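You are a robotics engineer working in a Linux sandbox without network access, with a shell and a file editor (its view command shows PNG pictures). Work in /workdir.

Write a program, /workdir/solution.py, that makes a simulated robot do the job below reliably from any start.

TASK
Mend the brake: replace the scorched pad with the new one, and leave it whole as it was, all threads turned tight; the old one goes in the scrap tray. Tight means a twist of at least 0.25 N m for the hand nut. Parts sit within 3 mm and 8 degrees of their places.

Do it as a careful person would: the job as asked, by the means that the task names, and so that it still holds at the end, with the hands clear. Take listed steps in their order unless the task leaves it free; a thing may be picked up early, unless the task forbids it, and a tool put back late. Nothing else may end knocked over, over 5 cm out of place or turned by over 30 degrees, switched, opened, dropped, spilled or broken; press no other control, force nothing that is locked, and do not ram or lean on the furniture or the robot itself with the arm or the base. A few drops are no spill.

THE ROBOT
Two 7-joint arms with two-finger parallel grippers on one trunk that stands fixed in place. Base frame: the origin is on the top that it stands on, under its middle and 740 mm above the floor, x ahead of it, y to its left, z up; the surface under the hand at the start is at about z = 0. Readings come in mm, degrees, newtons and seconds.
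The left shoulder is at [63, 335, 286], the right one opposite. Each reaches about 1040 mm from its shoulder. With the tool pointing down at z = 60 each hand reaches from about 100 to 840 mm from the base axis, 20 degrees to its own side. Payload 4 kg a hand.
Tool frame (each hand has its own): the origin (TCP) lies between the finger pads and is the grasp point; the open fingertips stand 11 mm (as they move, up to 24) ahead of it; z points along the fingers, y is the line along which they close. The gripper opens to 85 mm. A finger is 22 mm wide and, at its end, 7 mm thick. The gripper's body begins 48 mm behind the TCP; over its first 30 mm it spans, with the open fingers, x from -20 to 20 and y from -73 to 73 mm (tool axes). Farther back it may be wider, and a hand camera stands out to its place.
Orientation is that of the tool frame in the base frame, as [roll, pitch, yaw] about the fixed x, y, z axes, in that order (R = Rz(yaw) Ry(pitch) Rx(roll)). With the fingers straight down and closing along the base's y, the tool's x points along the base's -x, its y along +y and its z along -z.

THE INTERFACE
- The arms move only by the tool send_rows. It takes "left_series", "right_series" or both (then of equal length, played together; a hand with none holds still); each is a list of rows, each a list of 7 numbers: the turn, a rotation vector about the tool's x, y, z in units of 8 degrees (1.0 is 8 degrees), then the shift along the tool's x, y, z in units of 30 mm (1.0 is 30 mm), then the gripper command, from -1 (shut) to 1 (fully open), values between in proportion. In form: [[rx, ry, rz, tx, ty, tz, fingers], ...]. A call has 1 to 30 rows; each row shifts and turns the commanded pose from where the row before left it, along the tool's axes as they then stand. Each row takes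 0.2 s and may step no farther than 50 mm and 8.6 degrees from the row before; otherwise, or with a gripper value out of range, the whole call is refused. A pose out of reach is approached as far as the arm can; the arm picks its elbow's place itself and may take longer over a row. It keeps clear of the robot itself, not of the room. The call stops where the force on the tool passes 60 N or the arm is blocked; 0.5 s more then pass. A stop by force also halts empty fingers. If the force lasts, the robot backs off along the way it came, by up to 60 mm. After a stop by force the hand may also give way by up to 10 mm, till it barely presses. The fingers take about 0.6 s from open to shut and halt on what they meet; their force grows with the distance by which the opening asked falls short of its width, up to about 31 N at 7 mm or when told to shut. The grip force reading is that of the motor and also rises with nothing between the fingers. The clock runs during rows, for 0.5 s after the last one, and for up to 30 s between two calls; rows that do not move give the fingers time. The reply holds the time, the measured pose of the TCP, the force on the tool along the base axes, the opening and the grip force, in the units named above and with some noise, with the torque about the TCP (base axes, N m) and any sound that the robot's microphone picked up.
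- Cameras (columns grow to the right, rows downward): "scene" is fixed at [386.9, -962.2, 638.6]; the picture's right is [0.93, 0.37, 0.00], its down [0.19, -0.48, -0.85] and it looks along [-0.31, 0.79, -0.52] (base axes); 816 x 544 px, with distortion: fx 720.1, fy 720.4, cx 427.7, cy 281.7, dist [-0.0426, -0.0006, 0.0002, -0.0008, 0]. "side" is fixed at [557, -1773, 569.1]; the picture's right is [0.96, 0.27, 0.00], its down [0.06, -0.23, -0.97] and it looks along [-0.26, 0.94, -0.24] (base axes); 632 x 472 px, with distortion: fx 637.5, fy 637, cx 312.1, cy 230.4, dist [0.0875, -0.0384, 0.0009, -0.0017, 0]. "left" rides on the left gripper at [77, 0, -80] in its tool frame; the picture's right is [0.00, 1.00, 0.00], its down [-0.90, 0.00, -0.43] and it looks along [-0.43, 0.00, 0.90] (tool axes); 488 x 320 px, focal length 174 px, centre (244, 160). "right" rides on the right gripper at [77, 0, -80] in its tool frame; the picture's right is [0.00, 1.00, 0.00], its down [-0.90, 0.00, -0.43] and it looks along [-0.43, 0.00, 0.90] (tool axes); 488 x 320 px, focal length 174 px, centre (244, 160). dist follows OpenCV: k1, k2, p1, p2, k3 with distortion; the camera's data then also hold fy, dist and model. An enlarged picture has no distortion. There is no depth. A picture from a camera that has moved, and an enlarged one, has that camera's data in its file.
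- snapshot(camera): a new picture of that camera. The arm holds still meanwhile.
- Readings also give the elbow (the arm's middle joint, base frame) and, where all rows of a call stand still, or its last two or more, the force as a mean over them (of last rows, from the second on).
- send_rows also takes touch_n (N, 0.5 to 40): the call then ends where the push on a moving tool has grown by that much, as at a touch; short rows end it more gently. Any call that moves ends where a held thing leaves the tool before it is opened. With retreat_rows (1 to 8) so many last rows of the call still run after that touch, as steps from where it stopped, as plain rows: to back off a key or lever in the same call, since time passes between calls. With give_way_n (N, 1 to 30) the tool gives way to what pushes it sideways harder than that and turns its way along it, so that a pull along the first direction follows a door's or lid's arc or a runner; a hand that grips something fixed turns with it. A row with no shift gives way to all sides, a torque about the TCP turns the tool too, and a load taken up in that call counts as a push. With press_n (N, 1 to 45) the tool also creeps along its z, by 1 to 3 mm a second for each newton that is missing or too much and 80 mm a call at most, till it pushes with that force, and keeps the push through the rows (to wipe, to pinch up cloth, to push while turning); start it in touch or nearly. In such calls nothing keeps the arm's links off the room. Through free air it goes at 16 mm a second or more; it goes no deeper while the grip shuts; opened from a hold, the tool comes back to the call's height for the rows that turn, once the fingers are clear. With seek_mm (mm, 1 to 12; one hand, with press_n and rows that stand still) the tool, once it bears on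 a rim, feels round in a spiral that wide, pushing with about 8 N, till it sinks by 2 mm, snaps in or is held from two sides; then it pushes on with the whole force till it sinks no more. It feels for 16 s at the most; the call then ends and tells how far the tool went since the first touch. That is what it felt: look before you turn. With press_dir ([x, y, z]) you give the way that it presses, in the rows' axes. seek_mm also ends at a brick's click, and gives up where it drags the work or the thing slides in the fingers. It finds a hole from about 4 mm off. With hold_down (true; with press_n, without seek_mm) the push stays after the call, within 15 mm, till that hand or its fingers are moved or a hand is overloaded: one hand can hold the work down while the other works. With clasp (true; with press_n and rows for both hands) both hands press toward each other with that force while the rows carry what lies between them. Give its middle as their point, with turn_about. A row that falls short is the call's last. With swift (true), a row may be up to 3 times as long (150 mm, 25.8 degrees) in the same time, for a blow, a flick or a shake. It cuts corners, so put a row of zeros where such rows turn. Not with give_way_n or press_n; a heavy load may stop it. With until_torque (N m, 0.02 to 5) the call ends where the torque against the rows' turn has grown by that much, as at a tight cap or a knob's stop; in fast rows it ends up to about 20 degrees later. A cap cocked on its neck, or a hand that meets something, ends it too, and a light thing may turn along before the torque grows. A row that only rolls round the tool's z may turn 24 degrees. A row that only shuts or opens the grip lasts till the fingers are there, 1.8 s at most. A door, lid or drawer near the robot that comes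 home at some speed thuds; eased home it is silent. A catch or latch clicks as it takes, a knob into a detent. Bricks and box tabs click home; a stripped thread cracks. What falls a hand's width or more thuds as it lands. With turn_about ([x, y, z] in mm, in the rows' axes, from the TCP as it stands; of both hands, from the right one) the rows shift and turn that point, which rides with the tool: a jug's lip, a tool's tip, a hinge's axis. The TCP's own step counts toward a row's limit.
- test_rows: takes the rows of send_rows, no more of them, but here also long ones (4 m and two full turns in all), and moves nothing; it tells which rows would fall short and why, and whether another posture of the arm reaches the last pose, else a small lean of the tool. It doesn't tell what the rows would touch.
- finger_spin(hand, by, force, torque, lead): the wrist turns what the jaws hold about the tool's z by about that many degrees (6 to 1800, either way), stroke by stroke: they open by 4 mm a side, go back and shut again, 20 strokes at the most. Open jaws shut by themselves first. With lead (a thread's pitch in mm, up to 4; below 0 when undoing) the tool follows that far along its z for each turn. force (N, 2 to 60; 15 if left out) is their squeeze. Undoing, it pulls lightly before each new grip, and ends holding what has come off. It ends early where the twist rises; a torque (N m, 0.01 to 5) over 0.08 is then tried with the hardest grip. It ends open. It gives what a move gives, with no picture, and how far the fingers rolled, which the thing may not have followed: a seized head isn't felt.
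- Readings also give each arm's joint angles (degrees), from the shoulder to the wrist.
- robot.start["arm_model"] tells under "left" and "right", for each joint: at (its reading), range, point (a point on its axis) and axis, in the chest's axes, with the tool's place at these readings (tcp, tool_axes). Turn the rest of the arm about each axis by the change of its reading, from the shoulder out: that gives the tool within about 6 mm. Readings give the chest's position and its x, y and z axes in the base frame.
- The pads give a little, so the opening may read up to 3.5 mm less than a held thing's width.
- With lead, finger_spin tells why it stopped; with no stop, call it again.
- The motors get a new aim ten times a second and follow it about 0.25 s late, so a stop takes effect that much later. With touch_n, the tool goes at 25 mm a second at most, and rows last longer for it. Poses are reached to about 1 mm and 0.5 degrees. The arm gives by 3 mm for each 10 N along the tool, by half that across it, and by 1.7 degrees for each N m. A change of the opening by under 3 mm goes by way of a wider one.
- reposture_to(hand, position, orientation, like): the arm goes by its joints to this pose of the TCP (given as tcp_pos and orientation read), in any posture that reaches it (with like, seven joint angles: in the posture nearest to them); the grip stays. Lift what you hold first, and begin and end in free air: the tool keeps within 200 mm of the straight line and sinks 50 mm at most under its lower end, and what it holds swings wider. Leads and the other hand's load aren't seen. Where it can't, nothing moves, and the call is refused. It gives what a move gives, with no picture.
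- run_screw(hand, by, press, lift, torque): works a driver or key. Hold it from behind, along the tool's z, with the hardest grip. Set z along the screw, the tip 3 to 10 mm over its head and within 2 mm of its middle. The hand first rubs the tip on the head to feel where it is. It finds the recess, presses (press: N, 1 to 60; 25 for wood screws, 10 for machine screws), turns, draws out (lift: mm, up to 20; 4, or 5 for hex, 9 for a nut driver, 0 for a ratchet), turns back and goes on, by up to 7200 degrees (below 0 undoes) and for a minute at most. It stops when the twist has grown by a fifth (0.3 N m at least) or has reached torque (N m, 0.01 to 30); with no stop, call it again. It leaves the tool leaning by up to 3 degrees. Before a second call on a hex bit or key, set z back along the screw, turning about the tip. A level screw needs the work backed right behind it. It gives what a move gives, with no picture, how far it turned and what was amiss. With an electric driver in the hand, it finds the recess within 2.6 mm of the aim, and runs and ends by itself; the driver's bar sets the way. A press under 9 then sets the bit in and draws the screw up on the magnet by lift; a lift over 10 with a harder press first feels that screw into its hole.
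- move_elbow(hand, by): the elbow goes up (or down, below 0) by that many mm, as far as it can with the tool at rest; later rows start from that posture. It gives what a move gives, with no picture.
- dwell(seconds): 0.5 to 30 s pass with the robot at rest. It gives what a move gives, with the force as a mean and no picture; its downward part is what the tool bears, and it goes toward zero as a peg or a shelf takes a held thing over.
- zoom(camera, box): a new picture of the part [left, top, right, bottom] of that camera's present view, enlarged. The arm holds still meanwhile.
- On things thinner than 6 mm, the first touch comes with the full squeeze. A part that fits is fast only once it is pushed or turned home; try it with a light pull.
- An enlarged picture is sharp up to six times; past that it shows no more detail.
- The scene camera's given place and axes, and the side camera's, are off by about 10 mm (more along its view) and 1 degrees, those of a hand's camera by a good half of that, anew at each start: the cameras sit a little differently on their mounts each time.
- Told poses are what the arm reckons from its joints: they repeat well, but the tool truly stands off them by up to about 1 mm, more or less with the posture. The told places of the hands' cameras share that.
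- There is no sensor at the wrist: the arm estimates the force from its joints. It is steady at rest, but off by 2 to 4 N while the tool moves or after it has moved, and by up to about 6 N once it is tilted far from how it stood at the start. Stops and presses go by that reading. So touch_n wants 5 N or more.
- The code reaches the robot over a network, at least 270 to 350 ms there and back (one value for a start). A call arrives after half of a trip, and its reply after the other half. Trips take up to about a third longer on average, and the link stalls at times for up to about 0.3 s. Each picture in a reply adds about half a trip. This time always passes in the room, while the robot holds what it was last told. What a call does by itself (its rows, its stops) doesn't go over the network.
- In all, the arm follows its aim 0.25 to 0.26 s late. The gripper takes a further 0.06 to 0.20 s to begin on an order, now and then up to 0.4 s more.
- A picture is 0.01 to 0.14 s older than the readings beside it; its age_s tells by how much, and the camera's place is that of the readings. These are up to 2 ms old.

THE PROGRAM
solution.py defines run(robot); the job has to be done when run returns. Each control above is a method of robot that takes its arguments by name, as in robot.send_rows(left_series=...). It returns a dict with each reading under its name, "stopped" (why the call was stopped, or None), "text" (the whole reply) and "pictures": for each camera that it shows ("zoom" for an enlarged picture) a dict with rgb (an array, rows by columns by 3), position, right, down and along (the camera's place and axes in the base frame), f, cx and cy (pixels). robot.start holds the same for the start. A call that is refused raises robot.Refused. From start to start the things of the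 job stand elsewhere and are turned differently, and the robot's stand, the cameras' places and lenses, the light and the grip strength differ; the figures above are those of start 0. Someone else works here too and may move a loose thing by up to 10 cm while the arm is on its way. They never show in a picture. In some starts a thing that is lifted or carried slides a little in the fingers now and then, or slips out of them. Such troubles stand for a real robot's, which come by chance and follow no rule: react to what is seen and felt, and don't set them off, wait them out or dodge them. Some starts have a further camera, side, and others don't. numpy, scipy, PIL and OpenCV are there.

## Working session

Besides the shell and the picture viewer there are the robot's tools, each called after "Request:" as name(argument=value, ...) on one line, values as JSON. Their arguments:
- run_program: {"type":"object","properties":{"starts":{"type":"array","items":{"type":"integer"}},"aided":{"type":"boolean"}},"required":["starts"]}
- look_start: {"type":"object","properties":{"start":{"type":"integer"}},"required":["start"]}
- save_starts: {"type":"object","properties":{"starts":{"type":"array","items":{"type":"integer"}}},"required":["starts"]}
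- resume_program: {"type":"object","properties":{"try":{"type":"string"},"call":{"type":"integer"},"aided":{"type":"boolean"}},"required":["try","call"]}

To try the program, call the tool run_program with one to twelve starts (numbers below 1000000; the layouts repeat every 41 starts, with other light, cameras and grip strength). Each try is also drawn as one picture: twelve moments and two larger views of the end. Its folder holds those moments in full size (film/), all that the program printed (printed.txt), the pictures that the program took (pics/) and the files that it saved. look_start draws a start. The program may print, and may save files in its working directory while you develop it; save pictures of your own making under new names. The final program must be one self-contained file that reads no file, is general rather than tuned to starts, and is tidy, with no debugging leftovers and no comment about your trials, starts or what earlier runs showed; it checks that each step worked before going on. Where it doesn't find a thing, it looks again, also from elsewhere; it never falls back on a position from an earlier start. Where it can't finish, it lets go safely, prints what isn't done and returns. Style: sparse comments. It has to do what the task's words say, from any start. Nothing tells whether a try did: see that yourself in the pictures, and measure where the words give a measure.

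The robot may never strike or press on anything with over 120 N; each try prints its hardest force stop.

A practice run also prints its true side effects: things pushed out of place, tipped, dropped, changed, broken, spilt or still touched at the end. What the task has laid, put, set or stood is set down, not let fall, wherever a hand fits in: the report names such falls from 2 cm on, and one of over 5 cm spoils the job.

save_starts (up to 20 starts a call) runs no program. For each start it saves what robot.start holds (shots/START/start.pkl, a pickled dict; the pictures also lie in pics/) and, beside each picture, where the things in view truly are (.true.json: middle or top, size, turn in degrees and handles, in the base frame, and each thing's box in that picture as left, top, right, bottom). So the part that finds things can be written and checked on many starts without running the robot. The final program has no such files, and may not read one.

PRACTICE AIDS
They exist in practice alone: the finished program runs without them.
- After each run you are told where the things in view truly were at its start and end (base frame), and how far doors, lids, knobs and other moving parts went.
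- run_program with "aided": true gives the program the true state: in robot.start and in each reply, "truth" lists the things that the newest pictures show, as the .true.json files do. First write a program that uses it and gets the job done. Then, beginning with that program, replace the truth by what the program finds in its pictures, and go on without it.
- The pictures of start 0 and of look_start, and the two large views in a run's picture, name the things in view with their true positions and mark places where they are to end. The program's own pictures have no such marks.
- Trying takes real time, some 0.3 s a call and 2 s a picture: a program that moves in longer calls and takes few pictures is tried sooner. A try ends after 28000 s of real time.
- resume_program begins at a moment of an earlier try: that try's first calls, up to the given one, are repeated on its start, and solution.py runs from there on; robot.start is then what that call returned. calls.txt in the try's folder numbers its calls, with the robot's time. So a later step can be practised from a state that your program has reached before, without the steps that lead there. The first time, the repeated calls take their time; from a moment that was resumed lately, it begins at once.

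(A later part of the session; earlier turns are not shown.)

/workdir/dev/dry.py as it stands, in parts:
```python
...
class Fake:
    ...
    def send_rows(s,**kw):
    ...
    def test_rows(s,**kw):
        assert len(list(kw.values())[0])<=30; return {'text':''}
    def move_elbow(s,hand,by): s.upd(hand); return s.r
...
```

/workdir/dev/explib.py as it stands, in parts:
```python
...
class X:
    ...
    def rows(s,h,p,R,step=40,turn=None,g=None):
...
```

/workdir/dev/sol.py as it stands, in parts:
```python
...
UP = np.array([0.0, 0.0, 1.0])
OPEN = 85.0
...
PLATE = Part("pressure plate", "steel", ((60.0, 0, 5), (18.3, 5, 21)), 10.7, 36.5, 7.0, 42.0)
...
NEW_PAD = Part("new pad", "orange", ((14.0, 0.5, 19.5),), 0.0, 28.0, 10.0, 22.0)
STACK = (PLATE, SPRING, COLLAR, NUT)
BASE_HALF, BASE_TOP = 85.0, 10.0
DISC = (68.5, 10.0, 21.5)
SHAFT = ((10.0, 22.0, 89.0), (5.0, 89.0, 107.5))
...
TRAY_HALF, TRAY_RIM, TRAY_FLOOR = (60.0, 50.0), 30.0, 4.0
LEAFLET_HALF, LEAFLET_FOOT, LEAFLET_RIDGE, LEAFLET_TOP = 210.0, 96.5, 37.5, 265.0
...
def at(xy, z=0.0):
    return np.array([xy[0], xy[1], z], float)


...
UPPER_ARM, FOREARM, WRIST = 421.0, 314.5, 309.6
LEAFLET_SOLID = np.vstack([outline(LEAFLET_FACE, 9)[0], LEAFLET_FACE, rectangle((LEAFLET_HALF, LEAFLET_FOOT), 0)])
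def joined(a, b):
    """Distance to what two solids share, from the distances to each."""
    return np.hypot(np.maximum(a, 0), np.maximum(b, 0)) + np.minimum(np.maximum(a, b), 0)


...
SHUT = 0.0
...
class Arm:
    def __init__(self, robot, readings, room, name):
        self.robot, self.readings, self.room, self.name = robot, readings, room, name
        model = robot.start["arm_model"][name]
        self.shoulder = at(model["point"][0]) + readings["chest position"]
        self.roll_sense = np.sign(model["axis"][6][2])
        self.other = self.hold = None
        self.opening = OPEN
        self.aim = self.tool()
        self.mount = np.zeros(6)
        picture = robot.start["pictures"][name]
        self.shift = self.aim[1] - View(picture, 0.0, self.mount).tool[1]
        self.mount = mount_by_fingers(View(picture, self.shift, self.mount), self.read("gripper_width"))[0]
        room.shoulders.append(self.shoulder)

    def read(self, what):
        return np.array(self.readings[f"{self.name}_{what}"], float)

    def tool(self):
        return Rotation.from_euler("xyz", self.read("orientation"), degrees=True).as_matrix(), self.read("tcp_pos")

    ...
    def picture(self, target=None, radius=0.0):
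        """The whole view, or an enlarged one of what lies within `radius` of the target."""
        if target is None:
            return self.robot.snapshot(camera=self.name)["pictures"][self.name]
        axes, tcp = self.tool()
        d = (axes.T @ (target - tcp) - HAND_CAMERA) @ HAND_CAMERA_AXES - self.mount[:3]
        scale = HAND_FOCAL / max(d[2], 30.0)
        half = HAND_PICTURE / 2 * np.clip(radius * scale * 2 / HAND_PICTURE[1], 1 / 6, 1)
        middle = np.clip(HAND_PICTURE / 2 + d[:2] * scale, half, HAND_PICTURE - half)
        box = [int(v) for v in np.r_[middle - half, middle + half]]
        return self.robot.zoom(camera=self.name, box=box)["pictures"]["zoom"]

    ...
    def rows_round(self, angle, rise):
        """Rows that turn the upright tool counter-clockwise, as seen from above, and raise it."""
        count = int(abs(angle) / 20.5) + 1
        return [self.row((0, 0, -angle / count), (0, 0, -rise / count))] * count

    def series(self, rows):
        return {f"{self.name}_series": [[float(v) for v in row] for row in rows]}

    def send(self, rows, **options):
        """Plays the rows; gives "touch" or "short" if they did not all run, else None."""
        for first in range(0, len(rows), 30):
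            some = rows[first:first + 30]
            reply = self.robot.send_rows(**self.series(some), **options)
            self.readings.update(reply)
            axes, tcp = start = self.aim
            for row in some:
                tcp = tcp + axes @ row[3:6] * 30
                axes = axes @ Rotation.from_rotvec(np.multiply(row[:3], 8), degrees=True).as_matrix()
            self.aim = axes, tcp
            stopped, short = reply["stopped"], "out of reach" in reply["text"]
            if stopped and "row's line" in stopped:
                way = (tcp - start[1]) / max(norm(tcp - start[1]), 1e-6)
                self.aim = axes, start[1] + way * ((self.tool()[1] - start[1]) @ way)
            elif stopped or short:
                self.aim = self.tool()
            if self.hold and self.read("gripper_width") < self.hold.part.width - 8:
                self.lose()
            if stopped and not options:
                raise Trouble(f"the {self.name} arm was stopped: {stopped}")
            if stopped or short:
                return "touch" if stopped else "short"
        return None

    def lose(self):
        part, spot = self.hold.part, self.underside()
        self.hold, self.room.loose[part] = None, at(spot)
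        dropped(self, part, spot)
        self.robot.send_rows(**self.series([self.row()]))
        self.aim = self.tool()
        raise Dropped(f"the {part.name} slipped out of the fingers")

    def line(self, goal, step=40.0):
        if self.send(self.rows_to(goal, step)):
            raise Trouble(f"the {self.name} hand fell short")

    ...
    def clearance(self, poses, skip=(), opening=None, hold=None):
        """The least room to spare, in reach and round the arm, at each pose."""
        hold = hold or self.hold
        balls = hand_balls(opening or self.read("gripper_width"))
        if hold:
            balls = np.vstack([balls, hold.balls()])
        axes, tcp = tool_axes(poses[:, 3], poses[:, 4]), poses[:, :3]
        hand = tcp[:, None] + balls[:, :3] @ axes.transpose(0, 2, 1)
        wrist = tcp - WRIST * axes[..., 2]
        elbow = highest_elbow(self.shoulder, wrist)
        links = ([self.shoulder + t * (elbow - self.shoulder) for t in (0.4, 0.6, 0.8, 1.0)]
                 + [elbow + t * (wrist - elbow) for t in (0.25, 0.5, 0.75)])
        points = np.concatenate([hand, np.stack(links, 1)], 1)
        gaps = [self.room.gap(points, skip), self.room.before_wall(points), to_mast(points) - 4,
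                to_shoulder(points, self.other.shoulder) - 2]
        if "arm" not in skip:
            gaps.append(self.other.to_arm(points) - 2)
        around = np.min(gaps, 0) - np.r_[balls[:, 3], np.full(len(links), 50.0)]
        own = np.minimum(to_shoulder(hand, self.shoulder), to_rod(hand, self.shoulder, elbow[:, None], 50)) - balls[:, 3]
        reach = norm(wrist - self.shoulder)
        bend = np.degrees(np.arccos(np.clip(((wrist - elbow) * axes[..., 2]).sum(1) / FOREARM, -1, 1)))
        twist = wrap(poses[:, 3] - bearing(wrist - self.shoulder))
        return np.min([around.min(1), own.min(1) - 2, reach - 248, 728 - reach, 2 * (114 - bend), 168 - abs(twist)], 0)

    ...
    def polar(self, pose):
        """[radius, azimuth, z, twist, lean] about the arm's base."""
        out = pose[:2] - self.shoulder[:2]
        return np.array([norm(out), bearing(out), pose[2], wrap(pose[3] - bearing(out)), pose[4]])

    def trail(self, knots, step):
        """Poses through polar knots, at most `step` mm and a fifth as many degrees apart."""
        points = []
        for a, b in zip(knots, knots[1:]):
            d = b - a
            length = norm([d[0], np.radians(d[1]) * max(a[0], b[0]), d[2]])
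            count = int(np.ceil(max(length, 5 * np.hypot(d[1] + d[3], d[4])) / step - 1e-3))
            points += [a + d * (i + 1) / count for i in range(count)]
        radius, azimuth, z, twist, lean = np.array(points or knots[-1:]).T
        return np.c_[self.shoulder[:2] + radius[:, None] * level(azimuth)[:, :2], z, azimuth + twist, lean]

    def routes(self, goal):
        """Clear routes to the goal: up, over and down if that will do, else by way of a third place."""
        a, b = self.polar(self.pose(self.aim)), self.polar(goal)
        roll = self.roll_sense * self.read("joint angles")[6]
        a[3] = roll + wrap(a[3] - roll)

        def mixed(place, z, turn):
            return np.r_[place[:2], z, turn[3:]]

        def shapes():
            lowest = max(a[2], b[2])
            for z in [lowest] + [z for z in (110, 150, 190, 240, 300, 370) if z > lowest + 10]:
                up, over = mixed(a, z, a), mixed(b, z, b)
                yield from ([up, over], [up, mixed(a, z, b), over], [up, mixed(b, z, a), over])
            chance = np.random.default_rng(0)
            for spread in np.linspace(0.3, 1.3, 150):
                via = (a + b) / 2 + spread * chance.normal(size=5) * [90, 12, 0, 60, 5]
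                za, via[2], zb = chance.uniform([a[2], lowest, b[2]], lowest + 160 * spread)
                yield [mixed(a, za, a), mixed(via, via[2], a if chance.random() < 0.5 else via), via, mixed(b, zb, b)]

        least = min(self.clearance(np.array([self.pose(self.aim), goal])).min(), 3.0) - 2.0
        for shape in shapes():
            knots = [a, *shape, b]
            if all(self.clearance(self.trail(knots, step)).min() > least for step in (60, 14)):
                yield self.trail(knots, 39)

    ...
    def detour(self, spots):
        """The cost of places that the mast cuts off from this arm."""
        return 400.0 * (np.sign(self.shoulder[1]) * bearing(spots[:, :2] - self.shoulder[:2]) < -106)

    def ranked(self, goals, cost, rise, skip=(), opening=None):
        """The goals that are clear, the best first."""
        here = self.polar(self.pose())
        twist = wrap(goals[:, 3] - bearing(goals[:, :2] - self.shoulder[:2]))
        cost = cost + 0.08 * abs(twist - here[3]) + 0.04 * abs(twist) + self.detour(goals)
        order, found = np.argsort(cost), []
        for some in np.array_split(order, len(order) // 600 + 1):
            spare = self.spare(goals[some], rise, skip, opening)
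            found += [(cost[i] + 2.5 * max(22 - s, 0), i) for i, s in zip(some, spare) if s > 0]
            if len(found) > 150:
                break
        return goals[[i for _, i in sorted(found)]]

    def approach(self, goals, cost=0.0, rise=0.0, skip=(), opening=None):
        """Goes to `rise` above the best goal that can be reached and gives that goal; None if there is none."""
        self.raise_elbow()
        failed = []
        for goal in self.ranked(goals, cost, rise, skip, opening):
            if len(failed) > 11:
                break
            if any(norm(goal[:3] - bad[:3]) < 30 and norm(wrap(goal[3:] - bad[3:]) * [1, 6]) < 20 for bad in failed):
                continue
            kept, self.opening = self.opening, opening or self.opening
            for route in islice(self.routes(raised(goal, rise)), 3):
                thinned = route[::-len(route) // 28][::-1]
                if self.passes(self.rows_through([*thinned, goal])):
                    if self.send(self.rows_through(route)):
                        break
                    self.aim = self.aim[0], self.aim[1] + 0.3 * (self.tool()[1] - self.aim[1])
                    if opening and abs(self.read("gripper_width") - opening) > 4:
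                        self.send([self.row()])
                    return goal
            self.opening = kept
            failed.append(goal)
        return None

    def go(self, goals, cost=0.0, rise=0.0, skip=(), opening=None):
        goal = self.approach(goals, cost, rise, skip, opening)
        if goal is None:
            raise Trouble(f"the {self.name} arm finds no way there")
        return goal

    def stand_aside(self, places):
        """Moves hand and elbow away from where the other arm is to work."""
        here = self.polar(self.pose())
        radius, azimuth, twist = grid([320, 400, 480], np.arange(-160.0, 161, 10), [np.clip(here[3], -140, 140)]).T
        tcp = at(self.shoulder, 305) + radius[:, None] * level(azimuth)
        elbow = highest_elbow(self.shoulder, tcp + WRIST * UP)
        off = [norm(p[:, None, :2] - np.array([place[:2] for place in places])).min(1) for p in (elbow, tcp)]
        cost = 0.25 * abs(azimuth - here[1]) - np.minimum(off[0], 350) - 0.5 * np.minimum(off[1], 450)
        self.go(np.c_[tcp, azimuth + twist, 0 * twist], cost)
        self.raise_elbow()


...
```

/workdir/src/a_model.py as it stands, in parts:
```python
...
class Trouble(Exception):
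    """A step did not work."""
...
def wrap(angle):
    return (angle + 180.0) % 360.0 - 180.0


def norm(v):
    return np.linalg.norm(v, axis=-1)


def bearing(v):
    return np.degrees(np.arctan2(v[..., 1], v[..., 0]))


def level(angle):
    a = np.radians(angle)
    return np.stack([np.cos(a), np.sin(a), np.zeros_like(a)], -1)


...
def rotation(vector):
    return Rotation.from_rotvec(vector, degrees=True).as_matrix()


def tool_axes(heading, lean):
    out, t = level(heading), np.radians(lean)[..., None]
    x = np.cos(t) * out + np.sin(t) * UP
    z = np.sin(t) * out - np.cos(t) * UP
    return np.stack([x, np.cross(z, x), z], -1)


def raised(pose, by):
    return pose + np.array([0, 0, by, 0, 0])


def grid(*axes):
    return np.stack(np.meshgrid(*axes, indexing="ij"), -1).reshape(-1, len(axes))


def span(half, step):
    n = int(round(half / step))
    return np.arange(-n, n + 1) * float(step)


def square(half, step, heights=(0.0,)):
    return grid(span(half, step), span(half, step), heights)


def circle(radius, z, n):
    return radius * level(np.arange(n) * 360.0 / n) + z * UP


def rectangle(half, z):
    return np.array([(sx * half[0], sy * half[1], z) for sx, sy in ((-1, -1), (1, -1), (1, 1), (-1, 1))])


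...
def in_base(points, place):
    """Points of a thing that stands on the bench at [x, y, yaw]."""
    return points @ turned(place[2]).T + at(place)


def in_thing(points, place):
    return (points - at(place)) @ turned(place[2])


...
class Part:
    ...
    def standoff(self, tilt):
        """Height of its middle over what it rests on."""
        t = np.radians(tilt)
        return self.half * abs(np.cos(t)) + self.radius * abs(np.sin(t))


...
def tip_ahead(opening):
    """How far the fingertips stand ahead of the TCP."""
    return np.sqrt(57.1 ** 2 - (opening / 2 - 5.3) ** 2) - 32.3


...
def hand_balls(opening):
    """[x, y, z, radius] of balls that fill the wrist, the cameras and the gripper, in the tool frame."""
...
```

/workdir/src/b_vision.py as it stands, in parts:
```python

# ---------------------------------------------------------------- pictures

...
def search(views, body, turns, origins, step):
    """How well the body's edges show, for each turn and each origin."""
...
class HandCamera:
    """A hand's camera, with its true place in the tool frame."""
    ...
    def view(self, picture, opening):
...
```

```bash
cd /workdir && cat > src/c_room.py <<'E'


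# ---------------------------------------------------------------- the room

def joined(a, b):
    """Distance to what two solids share, from the distances to each."""
    return np.hypot(np.maximum(a, 0), np.maximum(b, 0)) + np.minimum(np.maximum(a, b), 0)


def to_post(points, xy, radius, top):
    return joined(norm(points[..., :2] - xy[:2]) - radius, points[..., 2] - top)


def to_rectangle(points, place, half):
    beyond = abs(in_thing(points, place)[..., :2]) - half
    return joined(beyond[..., 0], beyond[..., 1])


def to_block(points, place, half, top):
    return joined(to_rectangle(points, place, half), points[..., 2] - top)


def to_rod(points, a, b, radius):
    t = np.clip(((points - a) * (b - a)).sum(-1) / ((b - a) ** 2).sum(-1), 0, 1)
    return norm(points - a - t[..., None] * (b - a)) - radius


def to_barrel(points, lie, radius, bottom, top):
    own = (points - lie.middle) @ lie.axes
    return joined(norm(own[..., :2]) - radius, np.maximum(bottom - own[..., 2], own[..., 2] - top))


def to_leaflet(points, place):
    x, y, z = np.moveaxis(in_thing(points, place), -1, 0)
    slopes = [((s * y - LEAFLET_FOOT) * LEAFLET_TOP + z * run) / np.hypot(LEAFLET_TOP, run)
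              for s, run in ((-1, LEAFLET_FOOT + LEAFLET_RIDGE), (1, LEAFLET_FOOT - LEAFLET_RIDGE))]
    return joined(abs(x) - LEAFLET_HALF, np.max(slopes + [z - LEAFLET_TOP], 0))


def to_mast(points):
    return np.min([to_post(points, np.zeros(2), 45, 90), to_block(points, np.array([-22.0, 0, 0]), (93, 28), 110),
                   to_rod(points, np.array([-5.0, 0, 110]), np.array([-160.0, 0, 740]), 18)], 0)


def to_shoulder(points, shoulder):
    return np.minimum(to_post(points, shoulder, 47, shoulder[2]), norm(points - shoulder) - 60)


def highest_elbow(shoulder, wrist):
    reach = norm(wrist - shoulder)[..., None]
    ahead = (wrist - shoulder) / reach
    along = (UPPER_ARM ** 2 - FOREARM ** 2 + reach ** 2) / (2 * reach)
    above = UP - ahead[..., 2:] * ahead
    above /= norm(above)[..., None]
    return shoulder + along * ahead + np.sqrt(np.maximum(UPPER_ARM ** 2 - along ** 2, 0)) * above


SIDES = np.array([0.0, 90.0, 180.0, 270.0])


class Room:
    """What is known to be on the bench. The brake, the leaflet and the tray stand at [x, y, yaw]."""

    def __init__(self):
        self.shoulders = []
        self.brake = self.leaflet = self.tray = None
        self.reach = None       # of the bench from the brake, to its four sides
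        self.pocket = None      # the middle of the pad that is to be replaced
        self.sound_pads = None
        self.parts = {}
        self.lost = {}          # where each missing part was last known to be
        self.kept_free = []     # (for which part, spot, radius)

    @property
    def stud(self):
        return at(self.brake)

    def seat(self, part):
        return at(self.brake, part.seat) if part in STACK else self.pocket

    def seated(self, part):
        lie = self.parts[part]
        return self.seat(part) is not None and not lie.tilt and norm(lie.middle - self.seat(part)) < 3.5

    def on_brake(self, part):
        return norm(at(self.parts[part].middle) - self.stud) < DISC[0] + part.radius

    def in_tray(self, part):
        middle = self.parts[part].middle
        return to_rectangle(middle, self.tray, TRAY_HALF) < -8 and middle[2] < TRAY_RIM

    def lose(self, part, middle):
        self.parts.pop(part, None)
        self.lost[part] = middle

    def put(self, part, lie):
        self.lost.pop(part, None)
        self.parts[part] = lie
        if self.seated(part):
            self.parts[part] = Lie(self.seat(part))

    def solids(self, points):
        """For each thing: what it is, its top, and how far the points are from it, less a margin."""
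        yield "leaflet", LEAFLET_TOP, to_leaflet(points, self.leaflet) - 16
        yield "brake", BASE_TOP, to_block(points, self.brake, BASE_HALF, BASE_TOP + 2) - 2
        yield "brake", DISC[2], to_post(points, self.brake, DISC[0], DISC[2]) - 2
        for radius, _, top in SHAFT:
            yield "shaft", top, to_post(points, self.brake, radius, top) - 3
        if self.sound_pads is None:
            yield "pads", PAD_TOP, to_post(points, self.brake, PLATE.radius, PAD_TOP) - 2
        else:
            for pad in self.sound_pads:
                yield "pads", PAD_TOP, to_post(points, pad, NEW_PAD.radius, PAD_TOP) - 2
        if self.tray is not None:
            wall = abs(to_rectangle(points, self.tray, TRAY_HALF) + 3) - 3
            yield "tray", TRAY_RIM, joined(wall, points[..., 2] - TRAY_RIM) - 3
        for part, lie in self.parts.items():
            for radius, bottom, top in part.barrels:
                summit = lie.middle[2] + (part.standoff(lie.tilt) if lie.tilt else top)
                yield part, summit, to_barrel(points, lie, radius, bottom, top) - 2.5

    def gap(self, points, skip=(), floor=0.0):
        """How far the points are from the things that rise above `floor`."""
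        if self.brake is None:
            return points[..., 2] - LEAFLET_TOP - 10
        return np.min([np.where(top > floor, gap, np.inf) for thing, top, gap in self.solids(points)
                       if thing not in skip], 0)

    def before_wall(self, points):
        """The wall runs along the back of the bench, behind the leaflet and both shoulders."""
        if self.brake is None:
            return points[..., 0] + 300
        limit = max(self.reach[1], in_thing(np.array(self.shoulders), self.brake)[:, 1].max() + 75)
        return limit - in_thing(points, self.brake)[..., 1]

    def footprints(self):
        """Points that must be on the bench, since something stands there."""
        feet = [circle(45, 0, 8) + at(xy) for xy in [(0, 0), *self.shoulders]]
        feet += [in_base(LEAFLET_SOLID, self.leaflet), in_base(rectangle(BASE_HALF, 0), self.brake)]
        return np.vstack(feet)

    def free_spots(self, part):
        """Middles for a part on the open bench, with the cost of each."""
        spots = square(450, 10, [3.0]) + self.stud
        inside = (self.reach - (spots - self.stud) @ level(self.brake[2] + SIDES).T).min(1) - part.radius
        gaps = [self.gap(spots), to_mast(spots) - 6, to_rectangle(spots, self.tray, TRAY_HALF) - 4]
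        gaps += [to_shoulder(spots, shoulder) - 10 for shoulder in self.shoulders]
        gaps += [to_post(spots, spot, radius, np.inf) for owner, spot, radius in self.kept_free if owner is not part]
        gap = np.min(gaps, 0) - part.radius
        cost = 0.3 * norm(spots - self.stud) + 2.5 * np.maximum(32 - gap, 0) + 0.8 * np.maximum(80 - inside, 0)
        spots[:, 2] = part.half
        good = (inside > 0) & (gap > 5)
        return spots[good], cost[good]
E
cat > src/d_arm.py <<'E'


# ---------------------------------------------------------------- the arms

HEADINGS = np.arange(-180.0, 180.0, 15.0)


@dataclass
class Hold:
    """A part in the fingers: its middle in the tool frame, and the lean that makes it upright."""
    part: Part
    offset: np.ndarray
    lean: float
    bumped: bool = False

    def poses(self, middles, headings, leans):
        """Tool poses that rest the part where it would stand at these middles: for each, each heading and lean."""
        index, heading, lean = grid(np.arange(len(middles)), headings, leans).T
        tcp = np.asarray(middles)[index.astype(int)] - tool_axes(heading, lean) @ self.offset
        tcp[:, 2] += self.part.standoff(lean - self.lean) - self.part.half
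        return np.c_[tcp, heading, lean]

    def balls(self):
        rings = np.vstack([circle(r - 7, bottom + 7, int(r / 2.5)) for r, bottom, _ in self.part.barrels])
        return np.c_[rings @ tool_axes(0.0, self.lean) + self.offset, np.full(len(rings), 8.0)]


def grasps(part, middles, headings, leans, tilted=False):
    """Tool poses for gripping a part across its width: for each middle, each heading and lean."""
    index, heading, lean = grid(np.arange(len(middles)), headings, leans).T
    depth = max(part.depth, 6.0) if tilted else part.depth - np.minimum(0.12 * abs(lean), part.depth)
    back = (tip_ahead(part.width) - depth) * np.ones(len(lean))
    return np.c_[np.asarray(middles)[index.astype(int)] - back[:, None] * tool_axes(heading, lean)[..., 2], heading, lean]


def righting(part, lie, heading):
    """The change of lean that sets a part upright, and how far it lies askew to the fingers."""
    axis = lie.axes[:, 2]
    angle = np.degrees(np.arctan2(level(heading) @ axis, axis[2]))
    askew = np.degrees(np.arcsin(np.minimum(abs(level(heading + 90) @ axis), 1)))
    return (wrap(2 * angle - 60) / 2 + 30 if part.reversible else wrap(angle - 60) + 60), askew


class Arm:
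    def __init__(self, robot, readings, room, name):
        self.robot, self.readings, self.room, self.name = robot, readings, room, name
        model = robot.start["arm_model"][name]
        self.shoulder = at(model["point"][0]) + readings["chest position"]
        self.roll_sense = np.sign(model["axis"][6][2])
        self.other = self.hold = None
        self.opening = OPEN
        self.aim = self.tool()
        self.camera = HandCamera(robot.start["pictures"][name], self.aim[1])
        room.shoulders.append(self.shoulder)

    def read(self, what):
        return np.array(self.readings[f"{self.name}_{what}"], float)

    @property
    def width(self):
        return float(self.read("gripper_width"))

    def tool(self):
        return Rotation.from_euler("xyz", self.read("orientation"), degrees=True).as_matrix(), self.read("tcp_pos")

    def pose(self, tool=None):
        axes, tcp = tool or self.tool()
        return np.r_[tcp, bearing(axes[:, 1]) + 90, np.degrees(np.arcsin(axes[2, 0]))]

    def held_middle(self):
        axes, tcp = self.tool()
        return tcp + axes @ self.hold.offset

    def picture(self, target=None, radius=0.0):
        """The whole view, or an enlarged one of what lies within `radius` of the target."""
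        if target is None:
            return self.robot.snapshot(camera=self.name)["pictures"][self.name]
        axes, tcp = self.tool()
        return self.robot.zoom(camera=self.name, box=self.camera.box((target - tcp) @ axes, radius))["pictures"]["zoom"]

    def look(self, target=None, radius=75.0):
        return self.camera.view(self.picture(target, radius), self.width)

    def calibrate(self):
        axes, tcp = self.tool()
        self.camera.calibrate(self.picture(tcp - 8 * axes[:, 2], 46), self.width)

    # ---- moving

    def row(self, turn=(0, 0, 0), shift=(0, 0, 0)):
        return [float(v) for v in (*np.divide(turn, 8), *np.divide(shift, 30), 2 * self.opening / OPEN - 1)]

    def rows_through(self, poses):
        rows, (axes, tcp) = [], self.aim
        for pose in poses:
            ahead = tool_axes(pose[3], pose[4])
            rows.append(self.row(Rotation.from_matrix(axes.T @ ahead).as_rotvec(degrees=True), (pose[:3] - tcp) @ axes))
            axes, tcp = ahead, pose[:3]
        return rows

    def rows_to(self, goal, step=40.0):
        start = self.pose(self.aim)
        change = np.r_[goal[:3] - start[:3], wrap(goal[3:] - start[3:])]
        count = int(max(norm(change[:3]) / step, norm(change[3:]) / 7.5)) + 1
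        return self.rows_through(start + change * np.arange(1, count + 1)[:, None] / count)

    def rows_round(self, angle, rise):
        """Rows that turn the upright tool counter-clockwise, as seen from above, and raise it."""
        count = int(abs(angle) / 20.5) + 1
        return [self.row((0, 0, -angle / count), (0, 0, -rise / count))] * count

    def play(self, rows, **options):
        self.readings.update(self.robot.send_rows(**{f"{self.name}_series": rows}, **options))

    def send(self, rows, **options):
        """Plays the rows; gives "touch" or "short" if they did not all run, else None."""
        for first in range(0, len(rows), 30):
            axes, tcp = start = self.aim
            self.play(rows[first:first + 30], **options)
            for row in np.array(rows[first:first + 30]):
                axes, tcp = axes @ rotation(8 * row[:3]), tcp + axes @ (30 * row[3:6])
            self.aim = axes, tcp
            stopped, short = self.readings["stopped"], "out of reach" in self.readings["text"]
            if stopped and "row's line" in stopped:
                way = (tcp - start[1]) / max(norm(tcp - start[1]), 1e-6)
                self.aim = axes, start[1] + way * ((self.tool()[1] - start[1]) @ way)
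            elif stopped or short:
                self.aim = self.tool()
            if self.hold and self.width < 6:
                self.lose_hold()
            if stopped and not options:
                raise Trouble(f"the {self.name} arm was stopped: {stopped}")
            if stopped or short:
                return "touch" if stopped else "short"
        return None

    def lose_hold(self):
        part = self.hold.part
        self.release(part.opening)
        self.aim = self.tool()
        raise Trouble(f"the {part.name} slipped out of the fingers")

    def line(self, goal, step=15.0):
        if self.send(self.rows_to(goal, step)):
            raise Trouble(f"the {self.name} hand fell short")

    def rise(self, by):
        self.line(raised(self.pose(self.aim), by))

    def feel_down(self, height, force=8.0):
        """Lowers the tool to this height or till it touches; gives how far above it the tool ended."""
        pose = self.pose(self.aim)
        if self.send(self.rows_to(raised(pose, height - pose[2]), 4.0), touch_n=force) == "short":
            raise Trouble(f"the {self.name} hand fell short")
        return self.pose()[2] - height

    def seek(self, width):
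        self.send([self.row()] * 3, press_n=8, seek_mm=width, press_dir=[float(v) for v in -self.tool()[0][2]])
        self.aim = self.tool()

    def set_fingers(self, opening):
        self.opening = opening
        self.send([self.row()])

    def take_hold(self, part, lie):
        axes, tcp = self.tool()
        heading, lean = self.pose(self.aim)[3:]
        self.hold = Hold(part, (lie.middle - tcp) @ axes * [1, 0, 1], lean + righting(part, lie, heading)[0])
        del self.room.parts[part]

    def release(self, opening):
        """Opens the fingers. The part counts as lost till it is seen again."""
        self.room.lose(self.hold.part, self.held_middle())
        self.hold, self.opening = None, opening
        self.play([self.row()])

    def raise_elbow(self):
        axes, tcp = self.tool()
        if self.read("elbow")[2] < highest_elbow(self.shoulder, tcp - WRIST * axes[:, 2])[2] - 20:
            self.readings.update(self.robot.move_elbow(hand=self.name, by=300))

    # ---- planning

    def to_arm(self, points):
        axes, tcp = self.tool()
        elbow, wrist = self.read("elbow"), tcp - WRIST * axes[:, 2]
        return np.min([to_rod(points, self.shoulder, elbow, 50), to_rod(points, elbow, wrist, 50),
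                       to_rod(points, wrist, tcp, 60),
                       to_rod(points, tcp - 70 * axes[:, 2], tcp - 150 * axes[:, 2], 100)], 0)

    def balls(self, opening):
        return np.vstack([hand_balls(opening), self.hold.balls()]) if self.hold else hand_balls(opening)

    def clearance(self, poses, balls, skip=(), floor=0.0):
        """The least room to spare, in reach and round the arm, at each pose."""
        axes, tcp = tool_axes(poses[:, 3], poses[:, 4]), poses[:, :3]
        hand, radii = tcp[:, None] + balls[:, :3] @ axes.transpose(0, 2, 1), balls[:, 3]
        wrist = tcp - WRIST * axes[..., 2]
        elbow = highest_elbow(self.shoulder, wrist)
        links = ([self.shoulder + t * (elbow - self.shoulder) for t in (0.4, 0.6, 0.8, 1.0)]
                 + [elbow + t * (wrist - elbow) for t in (0.25, 0.5, 0.75)])
        points = np.concatenate([hand, np.stack(links, 1)], 1)
        gaps = [self.room.gap(points, skip, floor), self.room.before_wall(points), to_mast(points) - 4,
                to_shoulder(points, self.other.shoulder) - 2]
        if "arm" not in skip:
            gaps.append(self.other.to_arm(points) - 2)
        around = np.min(gaps, 0) - np.r_[radii, np.full(len(links), 50.0)]
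        own = np.minimum(to_shoulder(hand, self.shoulder), to_rod(hand, self.shoulder, elbow[:, None], 50)) - radii
        over_bench = (hand[..., 2] - radii)[:, radii > 10].min(1) - 8
        reach = norm(wrist - self.shoulder)
        bend = np.degrees(np.arccos(np.clip(((wrist - elbow) * axes[..., 2]).sum(1) / FOREARM, -1, 1)))
        twist = wrap(poses[:, 3] - bearing(wrist - self.shoulder))
        return np.min([around.min(1), own.min(1) - 2, np.where(over_bench < 0, over_bench, np.inf),
                       reach - 248, 728 - reach, 2 * (114 - bend), 168 - abs(twist)], 0)

    def spare(self, goals, rise, opening, skip=()):
        """The empty hand's clearance on the way down to each goal; what lies under the fingertips is no matter."""
        balls, heights = hand_balls(opening), np.linspace(0, rise, 1 + int(rise / 30 + 0.9))
        floor = (goals[:, 2:3] + tool_axes(goals[:, 3], goals[:, 4])[:, 2] @ balls[:, :3].T - balls[:, 3]).min(1)
        return np.min([self.clearance(raised(goals, by), balls, skip, floor[:, None] + 1) for by in heights], 0)

    def polar(self, pose):
        """[radius, azimuth, z, twist, lean] about the arm's base."""
        out = pose[:2] - self.shoulder[:2]
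        return np.array([norm(out), bearing(out), pose[2], wrap(pose[3] - bearing(out)), pose[4]])

    def trail(self, knots, step):
        """Poses through polar knots, at most `step` mm and a fifth as many degrees apart."""
        points = []
        for a, b in zip(knots, knots[1:]):
            d = b - a
            length = norm([d[0], np.radians(d[1]) * max(a[0], b[0]), d[2]])
            count = int(np.ceil(max(length, 5 * np.hypot(d[1] + d[3], d[4])) / step - 1e-3))
            points += [a + d * (i + 1) / count for i in range(count)]
        radius, azimuth, z, twist, lean = np.array(points or knots[-1:]).T
        return np.c_[self.shoulder[:2] + radius[:, None] * level(azimuth)[:, :2], z, azimuth + twist, lean]

    def routes(self, goal, barred):
        """Clear routes that shun the barred poses: up, over and down if that will do, else by a third place."""
        a, b = self.polar(self.pose(self.aim)), self.polar(goal)
        roll = self.roll_sense * self.read("joint angles")[6]
        a[3] = roll + wrap(a[3] - roll)

        def mixed(place, z, turn):
            return np.r_[place[:2], z, turn[3:]]

        def shapes():
            lowest = max(a[2], b[2])
            for z in [lowest] + [z for z in (80, 110, 150, 190, 240, 300, 370) if z > lowest + 10]:
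                up, over = mixed(a, z, a), mixed(b, z, b)
                yield from ([up, over], [up, mixed(a, z, b), over], [up, mixed(b, z, a), over])
            chance = np.random.default_rng(0)
            for spread in np.linspace(0.3, 1.3, 150):
                via = (a + b) / 2 + spread * chance.normal(size=5) * [90, 12, 0, 60, 5]
                za, via[2], zb = chance.uniform([a[2], lowest, b[2]], lowest + 160 * spread)
                yield [mixed(a, za, a), mixed(via, via[2], a if chance.random() < 0.5 else via), via, mixed(b, zb, b)]

        balls = self.balls(max(self.width, self.opening))
        least = min(self.clearance(np.array([self.pose(self.aim), goal]), balls).min(), 7.0) - 2.0
        for shape in shapes():
            knots = [a, *shape, b]
            route = self.trail(knots, 39)
            if not near_any(route[1:-1], barred) and all(
                    self.clearance(self.trail(knots, step), balls).min() > least for step in (60, 14)):
                yield route

    def shortfalls(self, poses):
        """Those of the poses that the arm says it would not reach in passing through them."""
        poses = poses[::-len(poses) // 30][::-1]
        text = self.robot.test_rows(**{f"{self.name}_series": self.rows_through(poses)})["text"]
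        short = re.search(r"would fall short: row ([\d, ]+)", text)
        return [poses[int(row) - 1] for row in re.findall(r"\d+", short[1])] if short else []

    def detour(self, spots):
        """The cost of places that the mast cuts off from this arm."""
        return 400.0 * (np.sign(self.shoulder[1]) * bearing(spots[:, :2] - self.shoulder[:2]) < -106)

    def ranked(self, goals, cost, rise, opening, skip):
        """The goals that are clear, the best first."""
        twist = wrap(goals[:, 3] - bearing(goals[:, :2] - self.shoulder[:2]))
        cost = cost + 0.08 * abs(twist - self.polar(self.pose())[3]) + 0.04 * abs(twist) + self.detour(goals)
        order, found = np.argsort(cost), []
        for some in np.array_split(order, len(order) // 600 + 1):
            spare = self.spare(goals[some], rise, opening, skip)
            found += [(cost[i] + 2.5 * max(22 - s, 0), i) for i, s in zip(some, spare) if s > 0]
            if len(found) > 150:
                break
        return goals[[i for _, i in sorted(found)]]

    def approach(self, goals, cost=0.0, rise=0.0, opening=None, skip=()):
        """Goes to `rise` above the best goal that can be reached and gives that goal; None if there is none."""
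        self.raise_elbow()
        opening = self.hold.part.opening if self.hold else opening or self.opening
        self.opening = SHUT if self.hold else opening
        failed, barred = [], []
        for goal in self.ranked(goals, cost, rise, opening, skip):
            if len(failed) > 14:
                break
            if near_any(goal[None], failed):
                continue
            for route in islice(self.routes(raised(goal, rise), barred), 7):
                short = self.shortfalls(np.vstack([route, goal]))
                if not short and not self.send(self.rows_through(route)):
                    self.aim = self.aim[0], self.aim[1] + 0.3 * (self.tool()[1] - self.aim[1])
                    if not self.hold and abs(self.width - opening) > 4:
                        self.set_fingers(opening)
                    return goal
                if not short or norm(short[-1] - goal) < 1e-6:
                    break
                barred += short
            failed.append(goal)
        return None

    def go(self, *args, **options):
        goal = self.approach(*args, **options)
        if goal is None:
            raise Trouble(f"the {self.name} arm finds no way there")
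        return goal

    def stand_aside(self, places):
        """Moves hand and elbow away from where the other arm is to work."""
        here = self.polar(self.pose())
        radius, azimuth, twist = grid([320, 400, 480], span(160, 10), [np.clip(here[3], -140, 140)]).T
        tcp = at(self.shoulder, 305) + radius[:, None] * level(azimuth)
        elbow = highest_elbow(self.shoulder, tcp + WRIST * UP)
        off = [norm(p[:, None, :2] - np.array(places)[:, :2]).min(1) for p in (elbow, tcp)]
        cost = 0.25 * abs(azimuth - here[1]) - np.minimum(off[0], 350) - 0.5 * np.minimum(off[1], 450)
        self.go(np.c_[tcp, azimuth + twist, 0 * twist], cost)
        self.raise_elbow()


def near_any(poses, others):
    return any(((norm(poses[:, :3] - other[:3]) < 30) & (norm(wrap(poses[:, 3:] - other[3:]) * [1, 4]) < 20)).any()
               for other in others)
E
```

```text
(no output)
```

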